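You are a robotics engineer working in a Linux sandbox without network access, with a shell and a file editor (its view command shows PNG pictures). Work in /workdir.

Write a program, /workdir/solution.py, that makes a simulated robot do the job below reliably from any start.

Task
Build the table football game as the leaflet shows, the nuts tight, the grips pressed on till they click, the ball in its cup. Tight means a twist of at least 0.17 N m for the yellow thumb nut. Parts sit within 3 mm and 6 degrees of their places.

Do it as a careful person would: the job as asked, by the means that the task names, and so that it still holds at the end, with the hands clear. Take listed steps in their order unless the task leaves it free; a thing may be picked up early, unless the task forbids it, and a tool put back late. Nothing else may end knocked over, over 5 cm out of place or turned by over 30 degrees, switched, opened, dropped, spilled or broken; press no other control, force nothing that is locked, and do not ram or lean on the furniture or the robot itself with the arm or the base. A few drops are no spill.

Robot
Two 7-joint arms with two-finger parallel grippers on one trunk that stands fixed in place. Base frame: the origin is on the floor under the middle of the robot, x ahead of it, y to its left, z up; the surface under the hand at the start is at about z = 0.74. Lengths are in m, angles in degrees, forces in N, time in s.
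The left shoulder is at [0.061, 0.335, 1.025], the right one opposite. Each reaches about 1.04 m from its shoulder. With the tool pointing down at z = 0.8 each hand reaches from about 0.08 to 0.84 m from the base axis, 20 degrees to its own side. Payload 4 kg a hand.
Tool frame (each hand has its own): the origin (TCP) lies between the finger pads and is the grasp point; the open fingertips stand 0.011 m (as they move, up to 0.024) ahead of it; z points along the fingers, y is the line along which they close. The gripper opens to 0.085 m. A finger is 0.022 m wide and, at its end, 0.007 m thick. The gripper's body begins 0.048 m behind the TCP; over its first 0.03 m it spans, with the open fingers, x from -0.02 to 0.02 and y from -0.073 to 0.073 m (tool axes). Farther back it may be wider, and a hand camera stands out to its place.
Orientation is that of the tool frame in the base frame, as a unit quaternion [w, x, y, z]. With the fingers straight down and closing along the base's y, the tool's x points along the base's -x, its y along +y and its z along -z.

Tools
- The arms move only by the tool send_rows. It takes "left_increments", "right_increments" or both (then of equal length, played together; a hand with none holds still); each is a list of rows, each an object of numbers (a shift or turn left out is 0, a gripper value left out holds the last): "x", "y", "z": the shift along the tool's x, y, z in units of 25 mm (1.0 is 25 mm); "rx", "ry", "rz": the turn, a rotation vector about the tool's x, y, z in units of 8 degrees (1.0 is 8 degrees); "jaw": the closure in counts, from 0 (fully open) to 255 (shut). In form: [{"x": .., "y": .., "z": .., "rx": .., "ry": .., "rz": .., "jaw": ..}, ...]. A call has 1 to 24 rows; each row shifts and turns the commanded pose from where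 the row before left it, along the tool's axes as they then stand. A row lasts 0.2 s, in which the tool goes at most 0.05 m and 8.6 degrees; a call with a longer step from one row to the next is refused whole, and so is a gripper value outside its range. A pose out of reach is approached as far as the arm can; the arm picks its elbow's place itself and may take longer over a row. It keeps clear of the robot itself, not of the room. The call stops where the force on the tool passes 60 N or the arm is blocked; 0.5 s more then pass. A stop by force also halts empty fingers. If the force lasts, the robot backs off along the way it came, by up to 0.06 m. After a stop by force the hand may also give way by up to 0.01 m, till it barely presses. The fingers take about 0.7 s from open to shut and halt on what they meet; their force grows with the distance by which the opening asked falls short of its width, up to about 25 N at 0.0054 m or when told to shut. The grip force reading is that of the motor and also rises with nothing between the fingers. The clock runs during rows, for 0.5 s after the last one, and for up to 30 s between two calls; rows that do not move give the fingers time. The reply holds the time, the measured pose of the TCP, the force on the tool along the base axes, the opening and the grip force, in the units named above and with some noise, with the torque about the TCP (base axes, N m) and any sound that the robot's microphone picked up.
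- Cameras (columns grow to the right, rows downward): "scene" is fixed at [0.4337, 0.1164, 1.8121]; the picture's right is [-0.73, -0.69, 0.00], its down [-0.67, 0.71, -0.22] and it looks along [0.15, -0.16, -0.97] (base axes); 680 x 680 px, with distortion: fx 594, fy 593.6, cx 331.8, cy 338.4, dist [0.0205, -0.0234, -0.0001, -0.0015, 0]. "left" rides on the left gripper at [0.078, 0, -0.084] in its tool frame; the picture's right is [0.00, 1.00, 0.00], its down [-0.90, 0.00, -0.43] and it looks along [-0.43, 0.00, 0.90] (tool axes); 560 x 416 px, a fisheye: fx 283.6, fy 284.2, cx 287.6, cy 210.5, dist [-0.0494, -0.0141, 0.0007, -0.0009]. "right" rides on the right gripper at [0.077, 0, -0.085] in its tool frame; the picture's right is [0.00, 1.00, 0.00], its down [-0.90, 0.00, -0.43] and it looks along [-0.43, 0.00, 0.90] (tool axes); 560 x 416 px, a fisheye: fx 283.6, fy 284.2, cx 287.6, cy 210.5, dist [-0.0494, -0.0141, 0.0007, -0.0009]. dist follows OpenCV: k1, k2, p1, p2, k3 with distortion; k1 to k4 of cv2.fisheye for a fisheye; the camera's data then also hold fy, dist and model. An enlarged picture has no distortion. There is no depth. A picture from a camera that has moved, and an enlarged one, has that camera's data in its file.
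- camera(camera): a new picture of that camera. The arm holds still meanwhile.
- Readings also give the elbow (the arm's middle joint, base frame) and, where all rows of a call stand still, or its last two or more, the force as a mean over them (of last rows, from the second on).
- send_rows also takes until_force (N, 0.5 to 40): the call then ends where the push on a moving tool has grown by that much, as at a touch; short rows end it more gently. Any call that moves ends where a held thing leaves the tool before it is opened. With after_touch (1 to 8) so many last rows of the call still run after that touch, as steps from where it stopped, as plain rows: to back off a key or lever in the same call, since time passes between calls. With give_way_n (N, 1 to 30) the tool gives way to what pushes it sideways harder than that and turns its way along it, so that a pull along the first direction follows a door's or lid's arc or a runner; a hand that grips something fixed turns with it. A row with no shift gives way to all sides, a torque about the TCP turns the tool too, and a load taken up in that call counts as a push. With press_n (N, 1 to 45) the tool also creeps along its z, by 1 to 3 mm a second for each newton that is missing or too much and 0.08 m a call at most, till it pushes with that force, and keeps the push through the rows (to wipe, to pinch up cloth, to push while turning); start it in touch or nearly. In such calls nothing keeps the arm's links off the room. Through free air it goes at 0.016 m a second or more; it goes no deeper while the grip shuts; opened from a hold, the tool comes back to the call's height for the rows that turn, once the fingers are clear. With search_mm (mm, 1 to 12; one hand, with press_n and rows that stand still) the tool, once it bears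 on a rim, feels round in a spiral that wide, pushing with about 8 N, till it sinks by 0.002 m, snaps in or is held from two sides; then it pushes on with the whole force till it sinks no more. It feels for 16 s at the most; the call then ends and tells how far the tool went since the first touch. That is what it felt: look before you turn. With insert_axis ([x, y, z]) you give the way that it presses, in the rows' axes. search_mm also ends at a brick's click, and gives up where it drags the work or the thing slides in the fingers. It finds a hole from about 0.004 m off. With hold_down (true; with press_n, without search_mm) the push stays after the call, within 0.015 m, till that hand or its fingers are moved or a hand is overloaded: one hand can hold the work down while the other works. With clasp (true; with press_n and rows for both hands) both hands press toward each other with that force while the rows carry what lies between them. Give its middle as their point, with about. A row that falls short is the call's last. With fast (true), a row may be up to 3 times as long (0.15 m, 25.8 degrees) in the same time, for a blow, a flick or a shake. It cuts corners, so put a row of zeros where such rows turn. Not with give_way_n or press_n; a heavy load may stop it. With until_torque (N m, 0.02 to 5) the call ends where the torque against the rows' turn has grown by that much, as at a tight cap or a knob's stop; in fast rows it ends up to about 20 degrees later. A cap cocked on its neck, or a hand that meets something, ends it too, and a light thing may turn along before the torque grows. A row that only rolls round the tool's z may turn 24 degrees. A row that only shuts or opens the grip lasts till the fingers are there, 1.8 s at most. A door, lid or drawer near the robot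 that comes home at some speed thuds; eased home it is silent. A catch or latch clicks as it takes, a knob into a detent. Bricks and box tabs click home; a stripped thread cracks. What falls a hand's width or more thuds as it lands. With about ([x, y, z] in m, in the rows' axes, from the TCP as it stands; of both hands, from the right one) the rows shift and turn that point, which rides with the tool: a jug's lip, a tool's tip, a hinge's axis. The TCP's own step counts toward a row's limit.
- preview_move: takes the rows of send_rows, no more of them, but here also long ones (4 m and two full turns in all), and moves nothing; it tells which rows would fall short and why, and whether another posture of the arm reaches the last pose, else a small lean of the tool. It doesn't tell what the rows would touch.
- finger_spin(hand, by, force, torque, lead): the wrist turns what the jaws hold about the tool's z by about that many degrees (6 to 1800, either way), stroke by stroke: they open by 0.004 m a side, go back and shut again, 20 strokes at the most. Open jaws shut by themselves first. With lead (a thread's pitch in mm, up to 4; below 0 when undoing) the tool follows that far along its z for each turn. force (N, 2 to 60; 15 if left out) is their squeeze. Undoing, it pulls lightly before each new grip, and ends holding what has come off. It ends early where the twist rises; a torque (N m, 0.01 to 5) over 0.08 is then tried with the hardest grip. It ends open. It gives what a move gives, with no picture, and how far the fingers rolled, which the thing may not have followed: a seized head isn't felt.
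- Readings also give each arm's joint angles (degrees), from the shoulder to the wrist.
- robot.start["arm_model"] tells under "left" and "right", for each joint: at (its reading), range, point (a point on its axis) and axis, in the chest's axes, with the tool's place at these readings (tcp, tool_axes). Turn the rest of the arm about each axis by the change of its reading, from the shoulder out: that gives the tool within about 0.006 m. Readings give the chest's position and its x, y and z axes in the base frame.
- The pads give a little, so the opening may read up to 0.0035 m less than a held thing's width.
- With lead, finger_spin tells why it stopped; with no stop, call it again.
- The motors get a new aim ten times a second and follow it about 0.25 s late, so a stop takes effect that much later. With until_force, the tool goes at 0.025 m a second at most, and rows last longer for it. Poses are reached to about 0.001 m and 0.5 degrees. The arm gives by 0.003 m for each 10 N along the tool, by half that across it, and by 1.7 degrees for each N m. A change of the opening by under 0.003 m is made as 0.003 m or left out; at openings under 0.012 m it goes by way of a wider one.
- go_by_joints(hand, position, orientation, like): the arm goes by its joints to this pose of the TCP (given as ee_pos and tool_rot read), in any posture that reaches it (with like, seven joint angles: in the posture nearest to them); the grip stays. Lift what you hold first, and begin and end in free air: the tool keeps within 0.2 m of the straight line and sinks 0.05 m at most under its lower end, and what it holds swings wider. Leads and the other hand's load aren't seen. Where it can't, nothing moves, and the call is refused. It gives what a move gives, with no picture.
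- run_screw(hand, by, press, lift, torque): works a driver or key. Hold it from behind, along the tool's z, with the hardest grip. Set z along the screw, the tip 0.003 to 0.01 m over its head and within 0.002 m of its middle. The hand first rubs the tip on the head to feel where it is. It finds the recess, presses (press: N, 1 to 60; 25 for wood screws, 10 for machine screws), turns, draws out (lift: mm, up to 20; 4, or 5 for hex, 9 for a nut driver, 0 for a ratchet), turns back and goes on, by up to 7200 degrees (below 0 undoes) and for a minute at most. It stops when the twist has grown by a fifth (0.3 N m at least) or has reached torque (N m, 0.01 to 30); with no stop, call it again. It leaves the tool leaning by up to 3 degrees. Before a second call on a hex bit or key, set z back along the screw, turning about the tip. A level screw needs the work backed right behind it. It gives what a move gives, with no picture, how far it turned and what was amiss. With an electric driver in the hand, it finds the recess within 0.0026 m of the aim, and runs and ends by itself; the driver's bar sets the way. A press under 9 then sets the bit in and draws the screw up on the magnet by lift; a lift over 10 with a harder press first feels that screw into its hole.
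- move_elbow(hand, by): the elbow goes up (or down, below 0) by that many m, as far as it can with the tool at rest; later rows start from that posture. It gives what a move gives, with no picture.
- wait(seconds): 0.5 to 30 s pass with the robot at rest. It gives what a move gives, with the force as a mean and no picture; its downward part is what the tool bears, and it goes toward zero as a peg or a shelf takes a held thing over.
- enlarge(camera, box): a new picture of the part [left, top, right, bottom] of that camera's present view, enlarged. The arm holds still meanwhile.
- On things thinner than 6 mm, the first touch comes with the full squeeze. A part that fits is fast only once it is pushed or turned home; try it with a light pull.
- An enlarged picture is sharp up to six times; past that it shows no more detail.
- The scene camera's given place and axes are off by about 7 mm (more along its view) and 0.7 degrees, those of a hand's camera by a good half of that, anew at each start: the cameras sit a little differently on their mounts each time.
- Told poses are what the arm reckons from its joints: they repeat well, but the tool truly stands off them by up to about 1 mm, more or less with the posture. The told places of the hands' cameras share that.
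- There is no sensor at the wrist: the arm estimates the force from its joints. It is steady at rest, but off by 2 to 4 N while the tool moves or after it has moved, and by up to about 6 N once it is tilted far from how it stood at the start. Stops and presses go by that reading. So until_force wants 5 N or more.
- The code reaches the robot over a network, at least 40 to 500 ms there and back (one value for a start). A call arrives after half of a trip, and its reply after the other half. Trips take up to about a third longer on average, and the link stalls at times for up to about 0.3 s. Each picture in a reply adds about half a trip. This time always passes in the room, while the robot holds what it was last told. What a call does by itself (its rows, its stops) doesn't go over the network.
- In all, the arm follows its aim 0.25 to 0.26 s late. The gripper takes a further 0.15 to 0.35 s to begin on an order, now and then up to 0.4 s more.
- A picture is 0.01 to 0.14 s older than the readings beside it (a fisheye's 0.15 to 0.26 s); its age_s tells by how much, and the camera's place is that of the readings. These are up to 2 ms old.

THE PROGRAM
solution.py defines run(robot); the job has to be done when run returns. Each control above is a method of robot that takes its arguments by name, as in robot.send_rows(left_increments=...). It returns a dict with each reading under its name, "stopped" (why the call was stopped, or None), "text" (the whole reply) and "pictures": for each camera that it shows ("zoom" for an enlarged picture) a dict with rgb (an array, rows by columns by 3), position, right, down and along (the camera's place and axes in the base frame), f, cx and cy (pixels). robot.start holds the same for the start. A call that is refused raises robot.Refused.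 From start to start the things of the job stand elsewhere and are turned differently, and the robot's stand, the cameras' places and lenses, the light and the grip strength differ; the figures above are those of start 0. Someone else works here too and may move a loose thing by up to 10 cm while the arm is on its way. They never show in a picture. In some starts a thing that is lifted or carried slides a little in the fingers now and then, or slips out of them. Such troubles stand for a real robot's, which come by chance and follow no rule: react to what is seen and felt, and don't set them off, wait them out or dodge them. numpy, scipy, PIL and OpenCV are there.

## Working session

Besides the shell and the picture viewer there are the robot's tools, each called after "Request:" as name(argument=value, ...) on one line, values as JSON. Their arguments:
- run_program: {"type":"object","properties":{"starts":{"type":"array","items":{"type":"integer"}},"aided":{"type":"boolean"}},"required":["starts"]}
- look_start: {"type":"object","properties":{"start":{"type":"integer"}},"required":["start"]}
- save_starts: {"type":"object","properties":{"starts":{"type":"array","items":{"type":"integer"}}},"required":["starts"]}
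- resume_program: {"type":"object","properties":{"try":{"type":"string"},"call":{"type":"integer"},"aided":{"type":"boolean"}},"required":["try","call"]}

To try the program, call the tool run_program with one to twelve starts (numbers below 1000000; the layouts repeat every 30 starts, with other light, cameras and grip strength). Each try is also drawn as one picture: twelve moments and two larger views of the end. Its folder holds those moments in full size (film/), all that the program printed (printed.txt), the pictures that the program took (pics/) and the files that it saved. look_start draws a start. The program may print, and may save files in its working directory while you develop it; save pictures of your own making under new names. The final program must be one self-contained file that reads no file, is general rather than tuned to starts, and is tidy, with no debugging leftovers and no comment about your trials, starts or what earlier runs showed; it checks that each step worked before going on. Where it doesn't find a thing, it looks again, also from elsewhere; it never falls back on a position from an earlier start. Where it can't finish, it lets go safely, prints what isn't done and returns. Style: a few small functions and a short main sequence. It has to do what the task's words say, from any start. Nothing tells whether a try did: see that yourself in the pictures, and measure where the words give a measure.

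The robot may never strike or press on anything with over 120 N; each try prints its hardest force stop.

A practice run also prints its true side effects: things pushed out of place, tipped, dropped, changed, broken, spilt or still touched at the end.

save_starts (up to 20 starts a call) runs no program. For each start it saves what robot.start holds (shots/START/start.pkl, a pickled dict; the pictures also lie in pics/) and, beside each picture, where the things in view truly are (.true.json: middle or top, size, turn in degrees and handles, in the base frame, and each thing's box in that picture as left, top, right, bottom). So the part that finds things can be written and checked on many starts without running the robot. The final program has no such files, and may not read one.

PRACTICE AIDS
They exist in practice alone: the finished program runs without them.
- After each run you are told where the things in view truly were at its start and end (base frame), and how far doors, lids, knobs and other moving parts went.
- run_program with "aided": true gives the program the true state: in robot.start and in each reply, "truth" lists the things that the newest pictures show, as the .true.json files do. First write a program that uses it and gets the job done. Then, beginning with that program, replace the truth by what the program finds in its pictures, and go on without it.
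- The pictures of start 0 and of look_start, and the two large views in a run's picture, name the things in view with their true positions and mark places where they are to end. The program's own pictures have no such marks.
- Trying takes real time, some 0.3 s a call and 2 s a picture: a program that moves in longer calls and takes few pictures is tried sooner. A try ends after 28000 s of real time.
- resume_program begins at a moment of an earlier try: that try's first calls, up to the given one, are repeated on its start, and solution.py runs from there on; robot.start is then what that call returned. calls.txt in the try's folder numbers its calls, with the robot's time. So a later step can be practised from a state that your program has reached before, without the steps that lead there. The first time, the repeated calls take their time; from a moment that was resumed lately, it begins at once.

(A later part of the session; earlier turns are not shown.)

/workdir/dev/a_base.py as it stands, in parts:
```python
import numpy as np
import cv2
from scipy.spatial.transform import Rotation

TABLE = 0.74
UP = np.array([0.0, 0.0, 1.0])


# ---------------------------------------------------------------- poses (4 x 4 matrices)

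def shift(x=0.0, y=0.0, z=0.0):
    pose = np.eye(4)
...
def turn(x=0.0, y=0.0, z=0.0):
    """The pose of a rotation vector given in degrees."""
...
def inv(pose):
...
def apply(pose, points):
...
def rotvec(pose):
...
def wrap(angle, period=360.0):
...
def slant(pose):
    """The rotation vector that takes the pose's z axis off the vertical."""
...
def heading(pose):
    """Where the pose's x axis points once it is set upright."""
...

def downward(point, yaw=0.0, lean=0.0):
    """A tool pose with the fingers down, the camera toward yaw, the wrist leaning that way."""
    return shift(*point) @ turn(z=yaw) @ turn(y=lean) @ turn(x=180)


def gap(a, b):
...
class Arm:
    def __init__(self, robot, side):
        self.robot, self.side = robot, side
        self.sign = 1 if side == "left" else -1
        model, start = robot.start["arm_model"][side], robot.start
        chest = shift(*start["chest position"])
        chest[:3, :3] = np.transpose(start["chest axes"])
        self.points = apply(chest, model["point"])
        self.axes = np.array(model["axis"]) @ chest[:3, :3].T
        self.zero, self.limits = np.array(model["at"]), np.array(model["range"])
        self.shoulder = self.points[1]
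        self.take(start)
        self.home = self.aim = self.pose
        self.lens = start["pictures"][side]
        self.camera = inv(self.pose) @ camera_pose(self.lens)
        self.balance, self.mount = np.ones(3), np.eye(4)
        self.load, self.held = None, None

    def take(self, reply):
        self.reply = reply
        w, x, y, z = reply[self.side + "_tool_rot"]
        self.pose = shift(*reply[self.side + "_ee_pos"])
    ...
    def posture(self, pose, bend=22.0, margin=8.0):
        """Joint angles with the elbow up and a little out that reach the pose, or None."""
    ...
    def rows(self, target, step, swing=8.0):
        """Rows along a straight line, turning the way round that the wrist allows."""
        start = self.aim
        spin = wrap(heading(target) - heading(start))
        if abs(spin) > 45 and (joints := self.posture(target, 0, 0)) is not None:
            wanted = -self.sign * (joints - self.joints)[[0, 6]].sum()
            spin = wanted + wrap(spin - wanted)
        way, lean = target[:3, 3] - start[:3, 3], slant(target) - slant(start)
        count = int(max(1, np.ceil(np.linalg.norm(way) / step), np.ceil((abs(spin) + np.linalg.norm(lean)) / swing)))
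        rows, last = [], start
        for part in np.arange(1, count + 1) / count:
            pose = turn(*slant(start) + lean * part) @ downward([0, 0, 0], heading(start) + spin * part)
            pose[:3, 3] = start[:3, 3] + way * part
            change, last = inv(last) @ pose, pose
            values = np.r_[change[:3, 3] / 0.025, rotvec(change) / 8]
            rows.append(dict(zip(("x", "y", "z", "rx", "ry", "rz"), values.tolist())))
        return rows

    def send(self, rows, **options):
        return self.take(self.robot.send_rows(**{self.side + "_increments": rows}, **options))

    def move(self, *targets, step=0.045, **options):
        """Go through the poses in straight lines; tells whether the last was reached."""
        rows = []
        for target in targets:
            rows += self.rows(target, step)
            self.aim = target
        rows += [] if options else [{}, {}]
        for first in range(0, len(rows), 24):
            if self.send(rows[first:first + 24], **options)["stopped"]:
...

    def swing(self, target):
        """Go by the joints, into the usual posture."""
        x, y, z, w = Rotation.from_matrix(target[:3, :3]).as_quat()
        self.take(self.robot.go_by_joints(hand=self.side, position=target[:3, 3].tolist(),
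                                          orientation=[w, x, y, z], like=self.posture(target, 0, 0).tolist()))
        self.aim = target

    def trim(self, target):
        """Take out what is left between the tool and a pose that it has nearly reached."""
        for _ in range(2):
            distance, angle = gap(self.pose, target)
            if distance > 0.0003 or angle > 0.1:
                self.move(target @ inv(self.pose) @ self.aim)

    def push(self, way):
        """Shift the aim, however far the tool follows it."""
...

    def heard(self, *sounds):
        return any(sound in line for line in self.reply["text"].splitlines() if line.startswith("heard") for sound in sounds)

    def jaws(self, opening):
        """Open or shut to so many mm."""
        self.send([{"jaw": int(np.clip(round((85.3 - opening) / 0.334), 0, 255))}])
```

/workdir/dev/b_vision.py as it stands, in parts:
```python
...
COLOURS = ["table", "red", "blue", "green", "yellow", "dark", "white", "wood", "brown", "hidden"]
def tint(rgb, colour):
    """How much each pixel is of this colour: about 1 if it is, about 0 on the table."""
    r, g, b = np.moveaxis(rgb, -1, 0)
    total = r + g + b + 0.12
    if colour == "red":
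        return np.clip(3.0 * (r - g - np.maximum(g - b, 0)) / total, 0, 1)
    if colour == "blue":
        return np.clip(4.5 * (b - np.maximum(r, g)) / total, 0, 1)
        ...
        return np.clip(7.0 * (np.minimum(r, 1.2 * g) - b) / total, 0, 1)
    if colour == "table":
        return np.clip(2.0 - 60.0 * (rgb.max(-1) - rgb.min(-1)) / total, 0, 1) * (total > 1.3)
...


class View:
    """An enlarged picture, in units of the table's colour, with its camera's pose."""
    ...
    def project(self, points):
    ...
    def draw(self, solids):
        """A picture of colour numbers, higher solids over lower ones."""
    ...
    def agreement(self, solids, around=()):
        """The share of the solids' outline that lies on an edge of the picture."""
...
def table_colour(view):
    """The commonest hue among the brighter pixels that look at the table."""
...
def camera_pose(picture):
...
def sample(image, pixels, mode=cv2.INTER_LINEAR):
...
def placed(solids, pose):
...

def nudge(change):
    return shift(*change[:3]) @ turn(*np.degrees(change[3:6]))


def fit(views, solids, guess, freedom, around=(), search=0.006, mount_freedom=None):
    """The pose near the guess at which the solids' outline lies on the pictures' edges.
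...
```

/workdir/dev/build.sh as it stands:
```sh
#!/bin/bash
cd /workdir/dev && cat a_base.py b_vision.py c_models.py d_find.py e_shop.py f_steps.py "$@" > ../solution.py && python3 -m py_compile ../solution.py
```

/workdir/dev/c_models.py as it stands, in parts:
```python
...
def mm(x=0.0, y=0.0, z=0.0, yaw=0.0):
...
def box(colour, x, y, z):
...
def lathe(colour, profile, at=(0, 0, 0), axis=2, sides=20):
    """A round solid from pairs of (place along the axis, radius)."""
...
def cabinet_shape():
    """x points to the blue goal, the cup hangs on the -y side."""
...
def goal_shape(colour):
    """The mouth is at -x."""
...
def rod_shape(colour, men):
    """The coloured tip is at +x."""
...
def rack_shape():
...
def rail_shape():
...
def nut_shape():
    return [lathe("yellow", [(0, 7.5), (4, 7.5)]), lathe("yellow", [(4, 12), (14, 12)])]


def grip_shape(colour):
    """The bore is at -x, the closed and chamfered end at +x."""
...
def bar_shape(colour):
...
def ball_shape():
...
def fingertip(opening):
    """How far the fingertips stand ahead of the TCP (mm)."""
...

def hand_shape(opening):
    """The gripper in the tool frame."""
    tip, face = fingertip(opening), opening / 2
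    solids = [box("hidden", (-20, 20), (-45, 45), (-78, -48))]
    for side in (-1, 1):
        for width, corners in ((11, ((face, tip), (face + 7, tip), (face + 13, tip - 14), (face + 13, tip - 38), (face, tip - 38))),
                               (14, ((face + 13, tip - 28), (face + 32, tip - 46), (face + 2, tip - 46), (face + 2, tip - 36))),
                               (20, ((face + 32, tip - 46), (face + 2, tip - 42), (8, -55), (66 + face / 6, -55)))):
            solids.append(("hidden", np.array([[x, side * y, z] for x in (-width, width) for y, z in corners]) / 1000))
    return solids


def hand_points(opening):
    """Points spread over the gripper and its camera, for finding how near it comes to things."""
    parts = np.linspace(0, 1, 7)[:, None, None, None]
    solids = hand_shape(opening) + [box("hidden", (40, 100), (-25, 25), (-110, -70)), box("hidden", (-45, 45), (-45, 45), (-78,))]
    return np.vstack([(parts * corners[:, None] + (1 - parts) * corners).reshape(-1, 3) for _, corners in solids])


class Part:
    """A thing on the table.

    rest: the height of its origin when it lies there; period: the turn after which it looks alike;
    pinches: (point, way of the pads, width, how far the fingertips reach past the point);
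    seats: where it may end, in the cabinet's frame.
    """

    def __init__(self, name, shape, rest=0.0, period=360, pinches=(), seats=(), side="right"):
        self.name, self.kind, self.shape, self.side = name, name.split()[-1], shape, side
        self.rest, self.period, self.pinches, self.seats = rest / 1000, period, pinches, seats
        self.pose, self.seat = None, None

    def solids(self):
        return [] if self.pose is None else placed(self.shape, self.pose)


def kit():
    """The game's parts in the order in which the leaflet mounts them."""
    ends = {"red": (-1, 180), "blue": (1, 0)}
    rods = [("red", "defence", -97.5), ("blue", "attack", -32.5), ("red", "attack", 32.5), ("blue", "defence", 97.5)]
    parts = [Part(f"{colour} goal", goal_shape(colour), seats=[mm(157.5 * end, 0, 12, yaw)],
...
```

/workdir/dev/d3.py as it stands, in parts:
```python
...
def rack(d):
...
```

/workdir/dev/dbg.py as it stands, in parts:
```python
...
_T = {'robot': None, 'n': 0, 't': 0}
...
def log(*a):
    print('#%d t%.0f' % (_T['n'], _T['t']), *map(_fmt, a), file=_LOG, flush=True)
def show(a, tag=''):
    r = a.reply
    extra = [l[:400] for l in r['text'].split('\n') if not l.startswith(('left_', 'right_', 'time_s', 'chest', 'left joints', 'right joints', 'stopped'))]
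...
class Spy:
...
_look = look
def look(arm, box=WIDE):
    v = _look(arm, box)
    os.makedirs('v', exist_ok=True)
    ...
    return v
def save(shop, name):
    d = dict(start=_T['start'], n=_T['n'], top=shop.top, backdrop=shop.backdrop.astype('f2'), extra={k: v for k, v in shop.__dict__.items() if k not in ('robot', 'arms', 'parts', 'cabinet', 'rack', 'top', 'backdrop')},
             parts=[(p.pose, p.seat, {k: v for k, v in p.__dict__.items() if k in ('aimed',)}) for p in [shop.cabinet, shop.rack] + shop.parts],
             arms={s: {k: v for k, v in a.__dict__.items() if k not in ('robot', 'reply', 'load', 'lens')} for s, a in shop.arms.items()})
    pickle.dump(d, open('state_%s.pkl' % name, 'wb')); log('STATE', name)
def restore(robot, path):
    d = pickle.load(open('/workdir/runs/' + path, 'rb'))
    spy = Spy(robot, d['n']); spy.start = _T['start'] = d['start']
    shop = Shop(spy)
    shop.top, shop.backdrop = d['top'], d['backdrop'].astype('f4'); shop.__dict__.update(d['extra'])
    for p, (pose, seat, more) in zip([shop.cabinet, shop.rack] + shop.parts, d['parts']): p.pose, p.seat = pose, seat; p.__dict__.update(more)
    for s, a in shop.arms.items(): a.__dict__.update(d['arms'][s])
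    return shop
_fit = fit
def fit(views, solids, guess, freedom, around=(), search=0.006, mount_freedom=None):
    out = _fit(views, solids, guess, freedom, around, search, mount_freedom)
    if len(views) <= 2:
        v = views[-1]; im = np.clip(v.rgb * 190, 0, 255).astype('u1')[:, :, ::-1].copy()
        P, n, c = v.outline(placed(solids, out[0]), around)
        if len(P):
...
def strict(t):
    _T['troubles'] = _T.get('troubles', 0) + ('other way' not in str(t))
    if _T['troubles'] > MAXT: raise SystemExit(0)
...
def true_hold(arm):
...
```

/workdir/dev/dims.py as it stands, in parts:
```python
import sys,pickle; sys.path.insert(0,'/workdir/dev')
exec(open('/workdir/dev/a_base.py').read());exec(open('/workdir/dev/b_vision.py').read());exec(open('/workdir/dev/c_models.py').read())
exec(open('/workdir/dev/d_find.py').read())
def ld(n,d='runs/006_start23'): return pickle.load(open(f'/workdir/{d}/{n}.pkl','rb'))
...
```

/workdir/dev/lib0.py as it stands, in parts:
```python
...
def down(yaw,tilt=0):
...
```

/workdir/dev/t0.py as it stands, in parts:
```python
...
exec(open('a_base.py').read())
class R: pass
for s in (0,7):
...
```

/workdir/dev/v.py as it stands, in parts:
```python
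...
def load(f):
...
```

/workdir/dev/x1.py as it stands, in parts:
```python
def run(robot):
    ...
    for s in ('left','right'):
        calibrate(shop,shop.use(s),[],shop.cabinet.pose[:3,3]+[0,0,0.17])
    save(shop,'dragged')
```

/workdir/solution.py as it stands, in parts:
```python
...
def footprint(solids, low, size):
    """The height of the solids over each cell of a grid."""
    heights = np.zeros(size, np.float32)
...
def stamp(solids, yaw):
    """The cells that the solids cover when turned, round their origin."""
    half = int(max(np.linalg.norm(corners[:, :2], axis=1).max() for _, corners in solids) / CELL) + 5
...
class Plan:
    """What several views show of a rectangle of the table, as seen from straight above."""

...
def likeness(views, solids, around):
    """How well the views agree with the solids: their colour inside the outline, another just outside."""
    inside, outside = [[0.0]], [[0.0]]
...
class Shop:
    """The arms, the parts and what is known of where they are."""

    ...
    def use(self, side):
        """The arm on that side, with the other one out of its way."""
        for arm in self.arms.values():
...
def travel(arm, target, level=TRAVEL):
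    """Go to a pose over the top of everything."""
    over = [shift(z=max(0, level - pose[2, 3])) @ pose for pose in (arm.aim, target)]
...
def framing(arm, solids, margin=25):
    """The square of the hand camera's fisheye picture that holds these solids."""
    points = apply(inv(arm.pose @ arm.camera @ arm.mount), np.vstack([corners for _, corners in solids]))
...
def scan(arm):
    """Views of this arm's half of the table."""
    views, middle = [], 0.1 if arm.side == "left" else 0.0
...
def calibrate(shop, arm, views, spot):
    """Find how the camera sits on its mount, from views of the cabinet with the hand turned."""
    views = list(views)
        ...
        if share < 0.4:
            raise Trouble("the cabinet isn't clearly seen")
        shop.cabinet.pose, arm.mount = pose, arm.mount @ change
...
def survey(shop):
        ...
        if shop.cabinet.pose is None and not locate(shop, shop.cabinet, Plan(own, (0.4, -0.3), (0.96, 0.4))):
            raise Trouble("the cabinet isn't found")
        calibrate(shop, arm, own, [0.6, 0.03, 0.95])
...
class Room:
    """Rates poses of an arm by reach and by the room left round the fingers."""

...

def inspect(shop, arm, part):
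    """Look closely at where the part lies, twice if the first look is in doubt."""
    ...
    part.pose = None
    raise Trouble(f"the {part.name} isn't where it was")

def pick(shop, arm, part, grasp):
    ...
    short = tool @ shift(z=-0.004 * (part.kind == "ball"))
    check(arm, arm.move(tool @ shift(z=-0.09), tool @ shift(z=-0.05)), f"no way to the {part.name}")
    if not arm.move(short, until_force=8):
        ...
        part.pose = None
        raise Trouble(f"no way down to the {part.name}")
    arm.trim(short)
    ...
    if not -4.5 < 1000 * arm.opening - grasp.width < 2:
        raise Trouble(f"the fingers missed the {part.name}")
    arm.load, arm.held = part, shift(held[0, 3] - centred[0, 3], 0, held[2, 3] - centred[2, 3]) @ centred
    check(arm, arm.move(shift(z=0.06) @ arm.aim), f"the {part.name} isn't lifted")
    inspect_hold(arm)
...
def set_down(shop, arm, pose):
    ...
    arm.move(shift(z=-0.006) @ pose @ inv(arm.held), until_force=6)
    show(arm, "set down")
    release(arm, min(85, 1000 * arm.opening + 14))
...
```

```bash
cd /workdir/dev; sed -i "s/^class R: pass/exec(open('b_vision.py').read())\nclass R: pass/" t0.py; python3 t0.py; nproc
```

```text
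left [[   0.0598    0.3302    0.8964    0.        0.       -1.     -175.      175.    ]
 [   0.0597    0.3356    1.0248   -0.0004    1.0001    0.     -126.      126.    ]
 [   0.0598    0.342     1.2352   -0.0001    0.        1.     -175.      175.    ]
 [   0.0597    0.3356    1.4456   -0.0005    1.       -0.0001    2.      145.    ]
 [   0.0597    0.3292    1.6541   -0.0001    0.0001    1.     -175.      175.    ]
 [   0.0598    0.3291    1.7599   -0.0005    1.       -0.0001 -117.      117.    ]
 [   0.0597    0.3289    1.9273   -0.        0.0001    1.     -175.      175.    ]]
[[-1.     -0.0003 -0.0002  0.0599]
 [ 0.0003 -1.      0.0001  0.3291]
 [-0.0002  0.0001  1.      2.0695]
 [ 0.      0.      0.      1.    ]]
right [[   0.06     -0.3298    0.8964    0.        0.        1.     -175.      175.    ]
 [   0.06     -0.3352    1.0248   -0.0003    1.        0.     -126.      126.    ]
 [   0.06     -0.3415    1.2352    0.0001    0.       -1.     -175.      175.    ]
 [   0.06     -0.3352    1.4455   -0.0004    1.       -0.        2.      145.    ]
 [   0.0599   -0.3288    1.654     0.       -0.       -1.     -175.      175.    ]
 [   0.06     -0.3286    1.7599   -0.0004    1.        0.     -117.      117.    ]
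 [   0.0599   -0.3284    1.9273    0.0001   -0.       -1.     -175.      175.    ]]
[[-1.     -0.      0.0003  0.0599]
 [ 0.     -1.      0.0007 -0.3285]
 [ 0.0003  0.0007  1.      2.0695]
 [ 0.      0.      0.      1.    ]]
left [0.0599 0.3354 1.0249] [0.0599 0.3288 1.76  ] [ 0.  0. -1.] [0.0599 0.3287 2.0697]
right [ 0.0602 -0.3354  1.0249] [ 0.0601 -0.3288  1.76  ] [0. 0. 1.] [ 0.0599 -0.3285  2.0696]
0.0012424945831298827
2
```

```bash
cd /workdir/dev; mkdir -p old; cp a_base.py b_vision.py c_models.py d_find.py e_shop.py f_steps.py dbg.py old/; cat > t1.py <<'E'
import pickle,glob,sys
for f in 'a_base b_vision c_models d_find e_shop'.split(): exec(open('old/'+f+'.py').read())
np.set_printoptions(suppress=True,precision=2,linewidth=200)
ims=[]
for d in sorted(glob.glob('/workdir/runs/020_*')):
    st=pickle.load(open(d+'/state_survey.pkl','rb'));rack=st['parts'][1][0]
    best=None
    for f in glob.glob(d+'/v/*.pkl'):
        if int(f.split('/')[-1][:-4])>45: continue
        q=pickle.load(open(f,'rb'));v=View.__new__(View);v.__dict__=q;v.rgb=q['rgb'].astype('f4')/255*1.6
        e=np.linalg.norm(v.project(rack[:3,3])-280)
        if best is None or e<best[0]: best=e,v
    v=best[1]
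    top=apply(rack,[[s*.083,y,.058] for s in(-1,1) for y in(-.08,-.045,0,.045,.08)])
    fl=apply(rack,[[x,y,.008] for x in(-.06,0,.06) for y in(-.08,0,.08)])
    print(d[-2:],np.median(sample(v.rgb,v.project(top)),0),np.median(sample(v.rgb,v.project(fl)),0))
    c=v.project(rack[:3,3]+[0,0,.03]).astype(int);im=cv2.getRectSubPix(np.clip(v.rgb*200,0,255).astype('u1')[:,:,::-1].copy(),(300,300),tuple(map(float,c)));ims.append(im)
cv2.imwrite('v.png',np.vstack([np.hstack(ims[:4]),np.hstack(ims[4:8])]))
E
python3 t1.py
```

```text
31 [0.68 0.56 0.44] [0.42 0.33 0.3 ]
33 [0.72 0.55 0.4 ] [0.4  0.3  0.23]
36 [0.65 0.51 0.4 ] [0.3  0.23 0.25]
38 [0.76 0.56 0.4 ] [0.67 0.34 0.26]
39 [0.54 0.39 0.28] [0.52 0.42 0.32]
41 [0.65 0.54 0.43] [0.4  0.34 0.31]
46 [0.65 0.48 0.33] [0.29 0.23 0.2 ]
47 [0.7  0.56 0.43] [0.47 0.36 0.26]
48 [0.81 0.54 0.38] [0.46 0.31 0.23]
51 [0.75 0.61 0.48] [0.39 0.31 0.27]
53 [0.71 0.57 0.46] [0.41 0.34 0.28]
56 [0.53 0.4  0.31] [0.51 0.4  0.32]
```

View /workdir/dev/v.png

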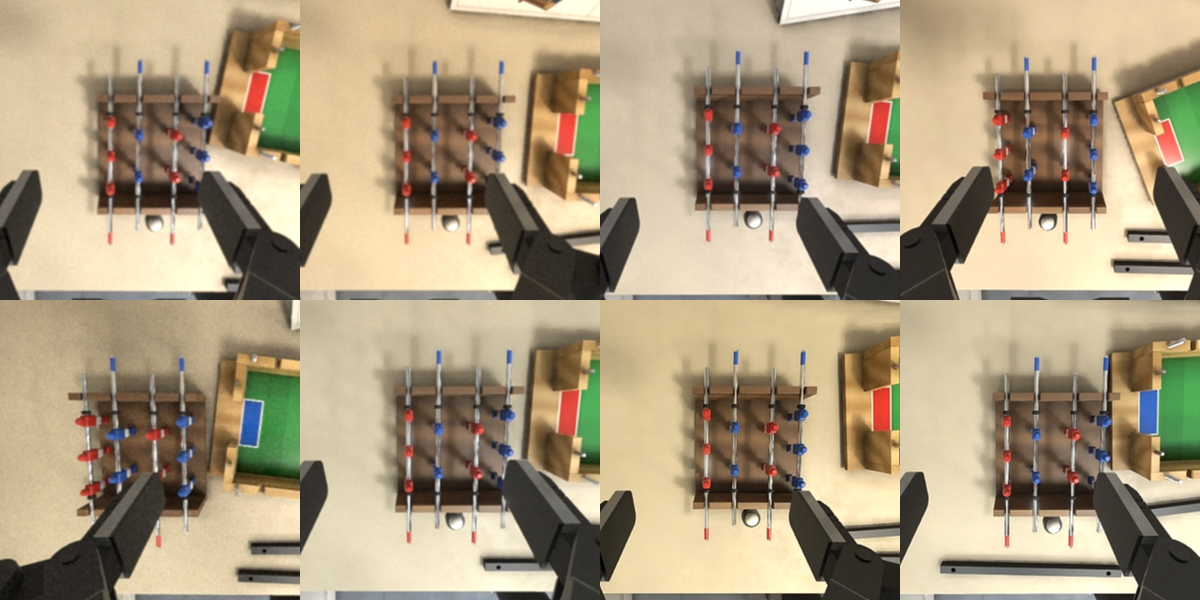

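```bash
cd /workdir/dev; python3 - <<'E'
import re
def sub(f,a,b):
    s=open(f).read(); assert s.count(a)==1,(f,a,s.count(a)); open(f,'w').write(s.replace(a,b))
f='a_base.py'
sub(f,'''import numpy as np
import cv2
''','''from functools import lru_cache

import cv2
import numpy as np
''')
sub(f,'''UP = np.array([0.0, 0.0, 1.0])
''','''UP = np.array([0.0, 0.0, 1.0])


class Trouble(Exception):
    """A step has not worked."""
''')
sub(f,'''def downward(point''','''def steepness(tool):
    """How far the fingers are from pointing straight down."""
    return np.degrees(np.arccos(np.clip(-tool[2, 2], -1, 1)))


def downward(point''')
sub(f,'''        self.load, self.held = None, None

    def take(self, reply):
        self.reply = reply
''','''        self.load, self.held, self.source, self.sounds = None, None, None, ""

    def take(self, reply):
        self.reply = reply
        self.sounds += "".join(line for line in reply.get("text", "").splitlines() if line.startswith("heard"))
''')
sub(f,'''        self.balance, self.mount = np.ones(3), np.eye(4)
''','''        self.balance, self.mount = np.ones(3), np.eye(4)
''')
sub(f,'''        self.shoulder = self.points[1]
        self.take(start)
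''','''        self.shoulder = self.points[1]
        self.load, self.held, self.source, self.sounds = None, None, None, ""
        self.take(start)
''')
sub(f,'''        self.balance, self.mount = np.ones(3), np.eye(4)
        self.load, self.held, self.source, self.sounds = None, None, None, ""
''','''        self.balance, self.mount = np.ones(3), np.eye(4)
''')
sub(f,'''        way, lean = target[:3, 3] - start[:3, 3], slant(target) - slant(start)
        count = int(max(1, np.ceil(np.linalg.norm(way) / step), np.ceil((abs(spin) + np.linalg.norm(lean)) / swing)))
        rows, last = [], start
        for part in np.arange(1, count + 1) / count:
            pose = turn(*slant(start) + lean * part) @ downward([0, 0, 0], heading(start) + spin * part)
''','''        first, final = (slant(turn(z=-heading(pose)) @ pose) for pose in (start, target))
        way, lean = target[:3, 3] - start[:3, 3], final - first
        count = int(max(1, np.ceil(np.linalg.norm(way) / step), np.ceil((abs(spin) + np.linalg.norm(lean)) / swing)))
        rows, last = [], start
        for part in np.arange(1, count + 1) / count:
            pose = turn(z=heading(start) + spin * part) @ turn(*first + lean * part) @ turn(x=180)
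''')
sub(f,'''        return self.take(self.robot.send_rows(**{self.side + "_increments": rows}, **options))

    def move(self, *targets, step=0.045, **options):
        """Go through the poses in straight lines; tells whether the last was reached."""
        rows = []
        for target in targets:
            rows += self.rows(target, step)
            self.aim = target
        rows += [] if options else [{}, {}]
''','''        reply = self.take(self.robot.send_rows(**{self.side + "_increments": rows}, **options))
        if self.load and (self.opening < 0.002 or "left the tool" in (reply["stopped"] or "")):
            part, self.load, self.aim = self.load, None, self.pose
            part.last = self.pose @ self.held
            raise Trouble(f"the {part.name} slipped out of the fingers")
        return reply

    def move(self, *targets, step=0.045, **options):
        """Go through the poses in straight lines; tells whether the last was reached."""
        rows = []
        for target in targets:
            rows += self.rows(target, min(step, 0.025) if self.load else step)
            self.aim = target
        rows += [] if options else [{}] * 3
''')
sub(f,'''    def heard(self, *sounds):
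        return any(sound in line for line in self.reply["text"].splitlines() if line.startswith("heard") for sound in sounds)

''','')
sub(f,'''        """Open or shut to so many mm."""
        self.send([{"jaw": int(np.clip(round((85.3 - opening) / 0.334), 0, 255))}])
''','''        """Open or shut to so many mm."""
        self.send([{"jaw": int(np.clip(round((85.3 - opening) / 0.334), 0, 255))}])

    def check(self, done, what):
        if not done:
            raise Trouble(f"{what} ({(self.reply['stopped'] or 'the hand fell short').split(';')[0]})")
''')
f='b_vision.py'
sub(f,'''    if colour == "table":''','''    if colour == "brown":
        return np.clip(8.0 * (r - b) / total, 0, 1) * np.clip(3.0 * (0.95 - g), 0, 1)
    if colour == "table":''')
sub(f,'''def nudge(change):''','''def corners_of(solids):
    return np.vstack([corners for _, corners in solids])


def masked(solids):
    return [("hidden", corners) for _, corners in solids]


def nudge(change):''')
s=open('c_models.py').read()
s=s[:s.index('def hand_shape')]
s=s.replace('''    return [lathe("yellow", [(0, 7.5), (4, 7.5)]), lathe("yellow", [(4, 12), (14, 12)])]''','''    return [lathe("yellow", [(0, 7.5), (4, 7.5)]), lathe("yellow", [(4, 12), (14, 12)])]''')
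s+='''def hand_shape(opening):
    """The gripper in the tool frame; its first two solids are the fingers."""
    tip, face = fingertip(opening), opening / 2
    finger = [(8.5, face, tip), (8.5, face + 7, tip), (11, face, tip - 2.5), (11, face + 8, tip - 2.5),
              (11, face + 13, tip - 14), (11, face + 13, tip - 38), (11, face, tip - 38)]
    link = [(14, face + 13, tip - 28), (14, face + 32, tip - 46), (14, face + 2, tip - 46), (14, face + 2, tip - 36)]
    knuckle = [(20, face + 32, tip - 46), (20, face + 2, tip - 42), (20, 8, -55), (20, 66 + face / 6, -55)]
    solids = [("hidden", np.array([[half * x, side * y, z] for half in (-1, 1) for x, y, z in corners]) / 1000)
              for corners in (finger, link, knuckle) for side in (-1, 1)]
    return solids + [box("hidden", (-20, 20), (-45, 45), (-78, -48))]


@lru_cache(maxsize=None)
def hand_points(opening):
    """Points spread over the gripper, its camera and the wrist, for finding how near they come to things."""
    parts = np.linspace(0, 1, 7)[:, None, None, None]
    solids = hand_shape(opening) + [box("hidden", (40, 100), (-25, 25), (-110, -70)), lathe("hidden", [(-300, 48), (-78, 48)], sides=8)]
    points = [(parts * corners[:, None] + (1 - parts) * corners).reshape(-1, 3) for _, corners in solids]
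    return np.unique(np.round(np.vstack(points), 4), axis=0)


class Grasp:
    """The tool's pose in a part's frame: the fingertips reach depth past the point, the pads are width apart."""

    def __init__(self, point, width, depth, way=0, roll=0, lean=0, flip=0):
        self.width = width
        self.tool = mm(*point, way) @ turn(x=roll) @ turn(y=lean) @ turn(x=180) @ mm(z=depth - fingertip(width), yaw=flip)

    def spare(self, lie):
        """Keep the fingertips off what the part lies on, if a slightly higher grasp does that."""
        tool = lie @ self.tool
        lift = 0.0017 - apply(tool, corners_of(hand_shape(self.width)[:2]))[:, 2].min()
        if steepness(tool) < STEEPEST and 0 < lift < 0.005:
            self.tool = inv(lie) @ shift(z=lift) @ tool


def pinches(points, width, depth, way=0, rolls=(0,), leans=range(-180, 180, 15)):
    return [Grasp(point, width, depth, way, roll, lean, flip) for point in points for roll in rolls for lean in leans for flip in (0, 180)]


class Part:
    """A thing on the table.

    lies: how it can rest on a flat top, the usual way first (turns about x and y); hangs: further
    ways it may be found; twists: turns that leave it looking alike; seats: where it may end, in the
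    cabinet's frame; entry: how far it sinks into its seat (mm).
    """

    def __init__(self, name, shape, lies=((0, 0),), hangs=(), twists=(np.eye(4),), grasps=(), seats=(), entry=0, side="right"):
        self.name, self.kind, self.shape, self.side = name, name.split()[-1], shape, side
        self.lies, self.hangs = ([self.resting(turn(*lie)) for lie in some] for some in (lies, hangs))
        self.twists, self.grasps, self.seats, self.entry = twists, grasps, seats, entry / 1000
        for grasp in grasps:
            for lie in self.lies:
                grasp.spare(lie)
        self.pose, self.last, self.seat, self.berth = None, None, None, None

    def resting(self, rotation):
        """The pose in which the part stands on the origin, turned so."""
        corners = apply(rotation, corners_of(self.shape))
        return shift(*-(corners.min(0) + corners.max(0))[:2] / 2, -corners[:, 2].min()) @ rotation

    def solids(self):
        return [] if self.pose is None else placed(self.shape, self.pose)

    def lose(self):
        if self.pose is not None:
            self.last, self.pose = self.pose, None


ROD, STEEPEST = 58.5, 62
ENDS = {"red": -1, "blue": 1}
RODS = [("red", "defence", -97.5, -26), ("blue", "attack", -32.5, -66), ("red", "attack", 32.5, 66), ("blue", "defence", 97.5, 26)]


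def spins(step, axis="z"):
    return [turn(**{axis: angle}) for angle in range(0, 360, step)]


def goal(colour):
    grasps = pinches([(12, 0, 42)], 61, 12, leans=(0,)) + pinches([(-11.5, 0, 42)], 74, 12)
    grasps += pinches([(0, -24, 42), (0, 24, 42)], 42, 12, 90)
    return Part(f"{colour} goal", goal_shape(colour), [(0, 0), (0, 90), (0, -90), (90, 0), (-90, 0), (180, 0)],
                grasps=grasps, seats=[mm(157.5 * ENDS[colour], 0, 12, 90 - 90 * ENDS[colour])], entry=52)


def rod(colour, role, x, y):
    men, holds = ((-48, 0, 48), (24, -24)) if role == "attack" else ((-30, 30), (0,))
    part = Part(f"{colour} {role} rod", rod_shape(colour, men), [(87, 0), (-87, 0)], [(roll, 0) for roll in (0, -30, 30, -60, 60)],
                grasps=pinches([(hold, 0, 0) for hold in holds], 6, 7, rolls=range(-90, 91, 30), leans=(-15, 0, 15)),
                seats=[mm(x, 0, ROD, 90 * ENDS[colour])], entry=11, side="left")
    part.berth = mm(0, y, 55.5, 90 - 90 * ENDS[colour])
    return part


def rail():
    return Part("top rail", rail_shape(), twists=spins(180), grasps=pinches([(-60, 0, 6), (60, 0, 6)], 14, 4),
                seats=[mm(0, y, 64) for y in (-86, 86)], entry=24, side="left")


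def nut():
    return Part("thumb nut", nut_shape(), [(0, 0), (0, 90), (180, 0)], twists=spins(30), grasps=pinches([(0, 0, 9)], 24, 4.5),
                seats=[mm(x, y, 76) for x in (-130, 130) for y in (-86, 86)], entry=12)


def grip(colour):
    return Part(f"{colour} grip", grip_shape(colour), [(0, 0), (0, 90), (0, -90)], twists=spins(45, "x"), grasps=pinches([(4, 0, 0)], 18.5, 6),
                seats=[mm(x, 138 * ENDS[colour], ROD, 90 * ENDS[colour]) for team, _, x, _ in RODS if team == colour])


def score_bar(colour):
    grasps = pinches([(0, 0, 27)], 14, 7, rolls=range(-45, 46, 15), leans=range(-45, 46, 15))
    grasps += pinches([(-52, 0, 12), (52, 0, 12)], 14, 4, 90, leans=(-60, 60))
    return Part(f"{colour} score bar", bar_shape(colour), [(0, 0), (90, 0)], twists=spins(180), grasps=grasps,
                seats=[mm(146 * ENDS[colour], 0, 64, 90)], entry=12)


def ball():
    twists = [lean @ spin for lean in (turn(), turn(x=15), turn(x=-15), turn(y=15), turn(y=-15)) for spin in spins(15)]
    part = Part("small ball", ball_shape(), twists=twists, grasps=[Grasp((0, 0, 0), 19, 1)], seats=[mm(0, -108, 55.5)], entry=12, side="left")
    part.berth = mm(-102, 0, 55.5)
    return part


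def kit():
    """The game's parts in the order in which the leaflet mounts them."""
    return ([goal(colour) for colour in ENDS] + [rod(*row) for row in RODS] + [rail(), rail()] + [nut() for _ in range(4)]
            + [grip(colour) for colour in ENDS for _ in range(2)] + [score_bar(colour) for colour in ENDS] + [ball()])
'''
open('c_models.py','w').write(s)
E
cat > d_find.py <<'E'


# ---------------------------------------------------------------- finding things

CELL = 0.002


def footprint(solids, low, size):
    """The height of the solids over each cell of a grid."""
    heights = np.zeros(size, np.float32)
    for _, corners in sorted(solids, key=lambda solid: solid[1][:, 2].max()):
        cells = np.round((corners[:, :2] - low)[:, ::-1] / CELL * 8).astype(np.int32)
        cv2.fillConvexPoly(heights, cv2.convexHull(cells), corners[:, 2].max(), shift=3)
    return heights


def radius(solids):
    return np.linalg.norm(corners_of(solids)[:, :2], axis=1).max()


def stamp(solids, yaw):
    """The cells that the solids cover when turned, round their origin."""
    half = int(radius(solids) / CELL) + 5
    return (footprint(placed(solids, shift(z=1) @ turn(z=yaw)), -half * CELL, (2 * half + 1,) * 2) > 0).astype(np.uint8)


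def grown(grid, by):
    return cv2.dilate(grid, cv2.getStructuringElement(cv2.MORPH_ELLIPSE, (2 * round(by / CELL) + 1,) * 2))


class Plan:
    """What several views show of a rectangle of the table, as seen from straight above."""

    def __init__(self, views, low, high, known=()):
        self.views, self.low, self.known = views, np.array(low, float), known
        self.grid = np.stack(np.meshgrid(*(np.arange(a, b, CELL) for a, b in zip(low, high)), indexing="ij"), -1)
        self.size = self.grid.shape[:2]
        self.layers = {}

    def layer(self, colour, height):
        """How much each cell is of this colour at this height, where nothing known hides it; steep views count most."""
        if (colour, height) not in self.layers:
            points = np.dstack([self.grid, np.full(self.size, height)])
            higher = [("hidden", np.maximum(corners, [-9, -9, height])) for _, corners in self.known if corners[:, 2].max() > height]
            total, weights = 0.0, 1e-9
            for view in self.views:
                mask = cv2.erode((view.draw(higher) == 0).astype(np.float32), None, iterations=3)
                pixels, rays = view.project(points), view.pose[:3, 3] - points
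                seen = sample(mask, pixels) * ((pixels > 0) & (pixels < len(mask) - 1)).all(-1)
                weight = seen * (rays[..., 2] / np.linalg.norm(rays, axis=2)) ** 10
                total, weights = total + weight * tint(sample(view.rgb, pixels), colour), weights + weight
            self.layers[colour, height] = (total / weights).astype(np.float32)
        return self.layers[colour, height]

    def matches(self, part, lie, height, allowed, count):
        """The likeliest poses of a part that lies so on a top of this height, by how its colours fit from above."""
        shape = placed(part.shape, lie)
        colours = {colour for colour, _ in shape} - {"hidden", "wood", "white"} or {"white"}
        yaws = np.arange(0, 360, np.clip(0.3 / radius(shape), 2, 15))
        scores = np.zeros((len(yaws),) + self.size, np.float32)
        for colour in colours:
            solids = [solid for solid in shape if solid[0] == colour]
            level = np.median([0.8 * corners[:, 2].max() + 0.2 * corners[:, 2].min() for _, corners in solids])
            layer = self.layer(colour, round(height + level, 3))
            for score, yaw in zip(scores, yaws):
                inside = stamp(solids, yaw)
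                ring = grown(inside, 0.006) - inside
                score += cv2.filter2D(layer, -1, inside / inside.sum() - ring / ring.sum()) / len(colours)
        best, poses = scores.max(0) * allowed, []
        while len(poses) < count and best.max() > 0.15:
            cell = np.unravel_index(best.argmax(), self.size)
            poses.append(shift(*self.grid[cell], height) @ turn(z=yaws[scores[:, cell[0], cell[1]].argmax()]) @ lie)
            hull = [("hidden", corners_of(placed(part.shape, poses[-1])))]
            best[grown(footprint(hull, self.low, self.size), 0.008) > 0] = 0
        return poses


def likeness(views, solids, around):
    """How well the views agree with the solids: their colour inside the outline, another just outside."""
    inside, outside = [[0.0]], [[0.0]]
    for view in views:
        labels = view.draw(list(solids) + list(around))
        own = np.where(view.draw(solids) == labels, labels, 0) * (view.draw(around) != labels)
        rim = cv2.dilate(own, None, iterations=4) * (view.draw(solids) == 0) * (labels != COLOURS.index("hidden"))
        for number in set(np.unique(own)) - {0, COLOURS.index("hidden")}:
            inside.append(tint(view.rgb[own == number], COLOURS[number]))
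            outside.append(tint(view.rgb[(rim == number) & (labels != number)], COLOURS[number]))
    return np.concatenate(inside).mean() - np.concatenate(outside).mean()


FLAT, LOOSE = [6, 6, 0.01, 0.01, 0.01, 8], [6, 6, 8, 12, 12, 8]


def settle(part, views, guesses, around, freedom=FLAT, search=0.008, turns=None):
    """Fit the part at each guess, also turned where it might be mistaken; gives qualities and poses, the best first."""
    results, turns = [(0.0, None)], turns or {"goal": 4, "rack": 4, "grip": 2, "nut": 2}.get(part.kind, 1)
    for guess in guesses:
        corners = corners_of(placed(part.shape, guess))
        middle = shift(*(corners.min(0) + corners.max(0)) / 2)
        own = inv(middle) @ guess
        for spin in spins(360 // turns):
            pose = fit(views, placed(part.shape, own), middle @ spin, freedom, around, search)[0] @ own
            solids = placed(part.shape, pose)
            results.append((agreement(views, solids, around) * likeness(views, solids, around), pose))
    return sorted(results, key=lambda result: -result[0])
E
grep -n "def agreement" -A10 b_vision.py
```

```text
98:    def agreement(self, solids, around=()):
99-        """The share of the solids' outline that lies on an edge of the picture."""
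100-        points, normals, colours = self.outline(solids, around)
101-        if len(points) == 0:
102-            return 0.0
103-        reach = 0.0006 * self.focal / np.median(apply(inv(self.pose), points)[:, 2])
104-        miss, found = self.edges(points, normals, colours, int(2 * reach) + 2)
105-        return np.mean(found / (1 + (miss / reach) ** 4))
106-
107-
108-def table_colour(view):
```

```bash
cd /workdir/dev; python3 - <<'E'
s=open('d_find.py').read()
a=s.index('            pose = fit(views, placed(part.shape, own)')
s=s[:a]+'''            pose, share, _ = fit(views, placed(part.shape, own), middle @ spin, freedom, around, search)
            results.append((share * likeness(views, placed(part.shape, pose @ own), around), pose @ own))
    return sorted(results, key=lambda result: -result[0])
'''
open('d_find.py','w').write(s)
E
cat > e_shop.py <<'E'


# ---------------------------------------------------------------- the work table

WIDE = [90, 0, 470, 380]
LOW, HIGH = np.array([0.28, -0.76]), np.array([1.06, 0.88])
SIZE = tuple(np.ceil((HIGH - LOW) / CELL).astype(int))
CLEAR = TABLE + 0.115


class Shop:
    """The arms, the parts and what is known of where they are."""

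    def __init__(self, robot):
        self.robot = robot
        self.arms = {side: Arm(robot, side) for side in ("left", "right")}
        self.parts = kit()
        self.cabinet, self.rack = Part("cabinet", cabinet_shape()), Part("rack", rack_shape())
        self.top, self.backdrop = None, np.zeros(SIZE, np.float32)
        self.retries = 0
        self.stock()

    def stock(self):
        """The rack's shape takes in what is still in it."""
        self.rack.shape = rack_shape() + [solid for part in self.parts if part.berth is not None for solid in placed(part.shape, part.berth)]

    def loose(self):
        return [part for part in self.parts if part.seat is None and part.berth is None]

    def solids(self, *but):
        return [solid for part in [self.cabinet, self.rack] + self.loose() if part not in but for solid in part.solids()]

    def heights(self, *but):
        return np.maximum(footprint(self.solids(*but), LOW, SIZE), self.backdrop)

    def use(self, side):
        """The arm on that side, with the other one out of its way."""
        for arm in self.arms.values():
            if arm.side != side:
                park(arm)
        return self.arms[side]

    def variation(self):
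        """Between -1 and 1, and different after each mishap, so that a new look is taken from elsewhere."""
        return wrap(0.76 * self.retries, 2.0)


def cells(points):
    return tuple(np.clip(np.round((np.asarray(points)[..., :2] - LOW) / CELL).astype(int), 0, np.array(SIZE) - 1).T)


def overhead(arm, pose):
    """The pose raised till hand and load clear everything, and drawn in till the arm reaches it."""
    lowest = apply(pose, hand_points(0))[:, 2].min()
    lowest = min(lowest, corners_of(placed(arm.load.shape, pose @ arm.held))[:, 2].min()) if arm.load else lowest - 0.05
    raised = shift(z=max(0, CLEAR - lowest)) @ pose
    options = (shift(*part * (arm.shoulder - pose[:3, 3])[:2]) @ raised for part in np.arange(0, 0.3, 0.01))
    return next((option for option in options if arm.posture(option, 16, 0) is not None), raised)


def travel(arm, target):
    """Go to a pose over the top of everything."""
    over = [overhead(arm, pose) for pose in (arm.aim, target)]
    if arm.load is None and abs(arm.joints[2] + 20) > 25 and arm.posture(over[1], 0, 0) is not None:
        arm.move(over[0])
        over = [] if arm.swing(over[1]) else over[1:]
    arm.move(*over, target)
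    distance, angle = gap(arm.pose, target)
    show(arm, "SHORT", distance > 0.005 or angle > 2.5)
    arm.check(distance < 0.015 and angle < 6, f"the {arm.side} hand doesn't get there")


def park(arm):
    rest = downward([0.38, 0.55 * arm.sign, 1.02])
    if gap(arm.pose, rest)[0] > 0.02:
        travel(arm, rest)


def sidestep(arm, count=1):
    """Move the camera a little, which also takes it out of a glare."""
    aside = turn(z=70 * (1 - count))[:3, :3] @ (arm.aim[:3, 1] * [1, 1, 0])
    arm.move(shift(*0.07 * aside * np.sign(aside @ (arm.shoulder - arm.aim[:3, 3])) + 0.015 * UP) @ arm.aim)


def framing(arm, solids, margin):
    """The square of the hand camera's fisheye picture that holds these solids."""
    points = apply(inv(arm.pose @ arm.camera @ arm.mount), corners_of(solids))
    across = np.linalg.norm(points[:, :2], axis=1, keepdims=True) + 1e-9
    angle = np.arctan2(across, points[:, 2:])
    pixels = points[:, :2] / across * angle * (1 + arm.lens["dist"][0] * angle ** 2) * arm.lens["f"]
    pixels = np.clip(pixels + [arm.lens["cx"], arm.lens["cy"]], WIDE[:2], WIDE[2:])
    size = int(np.clip(np.ptp(pixels, axis=0).max() + 2 * margin, 130, 380))
    left, top = np.clip((pixels.min(0) + pixels.max(0) - size) // 2, WIDE[:2], np.subtract(WIDE[2:], size)).astype(int).tolist()
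    return [left, top, left + size, top + size]


def look(arm, at=None, margin=25):
    """A view from the hand's camera: a wide one, or one enlarged on some solids."""
    picture = arm.robot.enlarge(camera=arm.side, box=framing(arm, at, margin) if at else WIDE)["pictures"]["zoom"]
    arm.pose = camera_pose(picture) @ inv(arm.camera)
    return View(picture, arm.balance, arm.mount, placed(hand_shape(1000 * arm.opening), arm.pose))


# ---------------------------------------------------------------- surveying and searching

NEEDED = {"goal": 0.25, "grip": 0.25, "ball": 0.25}


def locate(shop, part, plan, anyhow=False):
    """Find the part standing on the table where nothing else is known to be or, with anyhow, lying in any way on anything."""
    around, table = shop.solids(part), (plan.grid[..., 0] < 0.96) * (1 if shop.top is None else shop.top[cells(plan.grid)].T)
    tops = {TABLE: table * (grown(footprint(around, plan.low, plan.size), 0.004) == 0)}
    if anyhow and part.seats:
        near = grown(footprint(shop.cabinet.solids() + shop.rack.solids(), plan.low, plan.size), 0.02) > 0
        tops.update({TABLE + height: near for height in ((0.012, 0.046, 0.062) if part.kind == "ball" else (0.012, 0.062, 0.076))})
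    guesses = [guess for lie in (part.lies + part.hangs if anyhow else part.lies[:1]) for height, allowed in tops.items()
               if allowed.any() for guess in plan.matches(part, lie, height, allowed, 2 if anyhow else 3)]
    results = settle(part, plan.views, guesses, around)
    if anyhow and part.seats:
        tilted = settle(part, plan.views, [pose for _, pose in results[:5] if pose is not None], around, LOOSE, turns=1)
        log("flat", *results[:3], "tilted", *tilted[:2])
        results = results if results[0][0] > 0.85 * tilted[0][0] else tilted
    quality, pose = results[0]
    log("locate", part.name, quality, pose)
    part.pose = pose if quality > NEEDED.get(part.kind, 0.15) else None
    return part.pose is not None


def scan(shop, side):
    """Views of this arm's half of the table."""
    arm, views = shop.use(side), []
    arm.jaws(85)
    for x, y, lean in ((0.5, 0.47 + 0.05 * arm.sign, 0), (0.7, 0.42, -20), (0.7, 0.15, -20), (0.5, 0.12, 0)):
        travel(arm, overhead(arm, downward([x, y * arm.sign + 0.06 * shop.variation(), 1.0], 15 * shop.variation(), lean)))
        views.append(look(arm))
    return views


def calibrate(shop, arm, views, spot):
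    """Find how the camera sits on its mount, from views of the cabinet with the hand turned."""
    views = list(views)
    for aside, yaw in ((0, 120), (0, 30), (0, -60), (0.12, -120)):
        travel(arm, overhead(arm, downward(np.add(spot, [0, aside * arm.sign, 0]), yaw * arm.sign)))
        views.append(look(arm))
    for search in (0.012, 0.004):
        pose, share, change = fit(views, shop.cabinet.shape, shop.cabinet.pose, [10, 10, 0.1, 0.05, 0.05, 3],
                                  shop.solids(shop.cabinet), search, [5, 5, 5, 0.5, 0.5, 0.5])
        if share < 0.4:
            shop.cabinet.lose()
            raise Trouble("the cabinet isn't clearly seen")
        shop.cabinet.pose, arm.mount = pose, arm.mount @ change
    log("calibrate", arm.side, share, pose, arm.mount)


def map_table(shop, plan):
    """Find the table's top and the things on it, and heights to keep over for what stands at its back."""
    bare = cv2.morphologyEx((plan.layer("table", TABLE) > 0.6).astype(np.uint8), cv2.MORPH_OPEN, np.ones((7, 7)))
    outline = max(cv2.findContours(bare, cv2.RETR_EXTERNAL, cv2.CHAIN_APPROX_SIMPLE)[0], key=cv2.contourArea)
    shop.top = cv2.fillConvexPoly(np.zeros_like(bare), np.round(cv2.boxPoints(cv2.minAreaRect(outline))).astype(np.int32), 1)
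    for part in [shop.rack] + sorted(shop.loose(), key=lambda part: ["bar", "goal", "rail", "grip", "nut"].index(part.kind)):
        locate(shop, part, plan)
    strange = (1 - bare) * shop.top * (plan.grid[..., 0] > 0.82) * (grown(shop.heights(), 0.02) == 0)
    strange = cv2.morphologyEx(strange, cv2.MORPH_OPEN, np.ones((15, 15)))
    shop.backdrop = strange * (TABLE + 0.02 + 1.5 * CELL * cv2.distanceTransform(strange, cv2.DIST_L2, 3))


def survey(shop):
    """Tune both hands' cameras to the light and to their mounts, and map the table."""
    views = []
    for side in ("right", "left"):
        arm = shop.arms[side]
        arm.balance = np.ones(3)
        own = scan(shop, side)
        arm.balance = table_colour(own[1])
        for view in own:
            view.rgb /= arm.balance / arm.balance.mean()
        if shop.cabinet.pose is None and not locate(shop, shop.cabinet, Plan(own, (0.4, -0.3), (0.96, 0.4))):
            raise Trouble("the cabinet isn't found")
        calibrate(shop, arm, own, [0.6, 0.03, 0.95])
        views += own
    map_table(shop, Plan(views, LOW, HIGH))


def study(shop, part):
    """Look from three sides at where the part was last, and find how it lies."""
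    point, reach = np.clip(part.last[:2, 3], [0.42, -0.6], [0.88, 0.7]), 0.11 + radius(part.shape)
    arm, views = shop.use("left" if point[1] > 0.05 else "right"), []
    bearing = np.degrees(np.arctan2(*(point - arm.shoulder[:2])[::-1])) + 25 * shop.variation()
    arm.jaws(85)
    for yaw, lean in ((-100, 0), (0, -20), (100, 0)):
        travel(arm, overhead(arm, downward([*point, TABLE + 0.2 + 0.3 * (reach - 0.11)], bearing + yaw, lean) @ shift(x=0.04 + 0.004 * lean)))
        views.append(look(arm, placed([("hidden", np.array([[x, y, 0] for x in (-reach, reach) for y in (-reach, reach)]))], shift(*point, TABLE + 0.03)), 0))
    return locate(shop, part, Plan(views, point - reach, point + reach, shop.solids()), anyhow=True)


def recover(shop, part):
    """Find a part that is lost: near where it was, or else anywhere on the table."""
    if part.last is not None and study(shop, part):
        return
    plan = Plan(scan(shop, "left") + scan(shop, "right"), LOW, HIGH, shop.solids())
    if locate(shop, part, plan, anyhow=True):
        part.lose()
        if study(shop, part):
            return
    raise Trouble(f"the {part.name} isn't found")


# ---------------------------------------------------------------- choosing grasps and places

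class Room:
    """Rates poses of an arm by reach and by the room left round the fingers."""

    def __init__(self, shop, arm, *but, care=1.0, back=0.09):
        heights = np.maximum(shop.heights(*but), TABLE)
        self.layers = [(grown(heights, by), care * cost) for by, cost in ((0, np.inf), (0.002, 6), (0.006, 2), (0.012, 0.5))]
        self.arm, self.back = arm, back

    def cost(self, tool, opening, steepest=STEEPEST):
        if steepness(tool) > steepest:
            return np.inf
        points = apply(tool, hand_points(opening))
        under = cells(points)
        tight = next((cost for layer, cost in self.layers if (layer[under] > points[:, 2]).any()), 0)
        joints = self.arm.posture(tool) if tight < np.inf else None
        if joints is None or any(self.arm.posture(off, 10, 4) is None for off in (tool @ shift(z=-self.back), shift(z=0.06) @ tool)):
            return np.inf
        return tight + steepness(tool) / 30 + (joints[6] / 150) ** 4


def wide(grasp):
    """The opening with which a grasp is begun."""
    return 85 if grasp.width > 40 else grasp.width + 14


class Stop:
    """Poses in which a part may be taken or left, each with an effort; holds the best of them for each grasp."""

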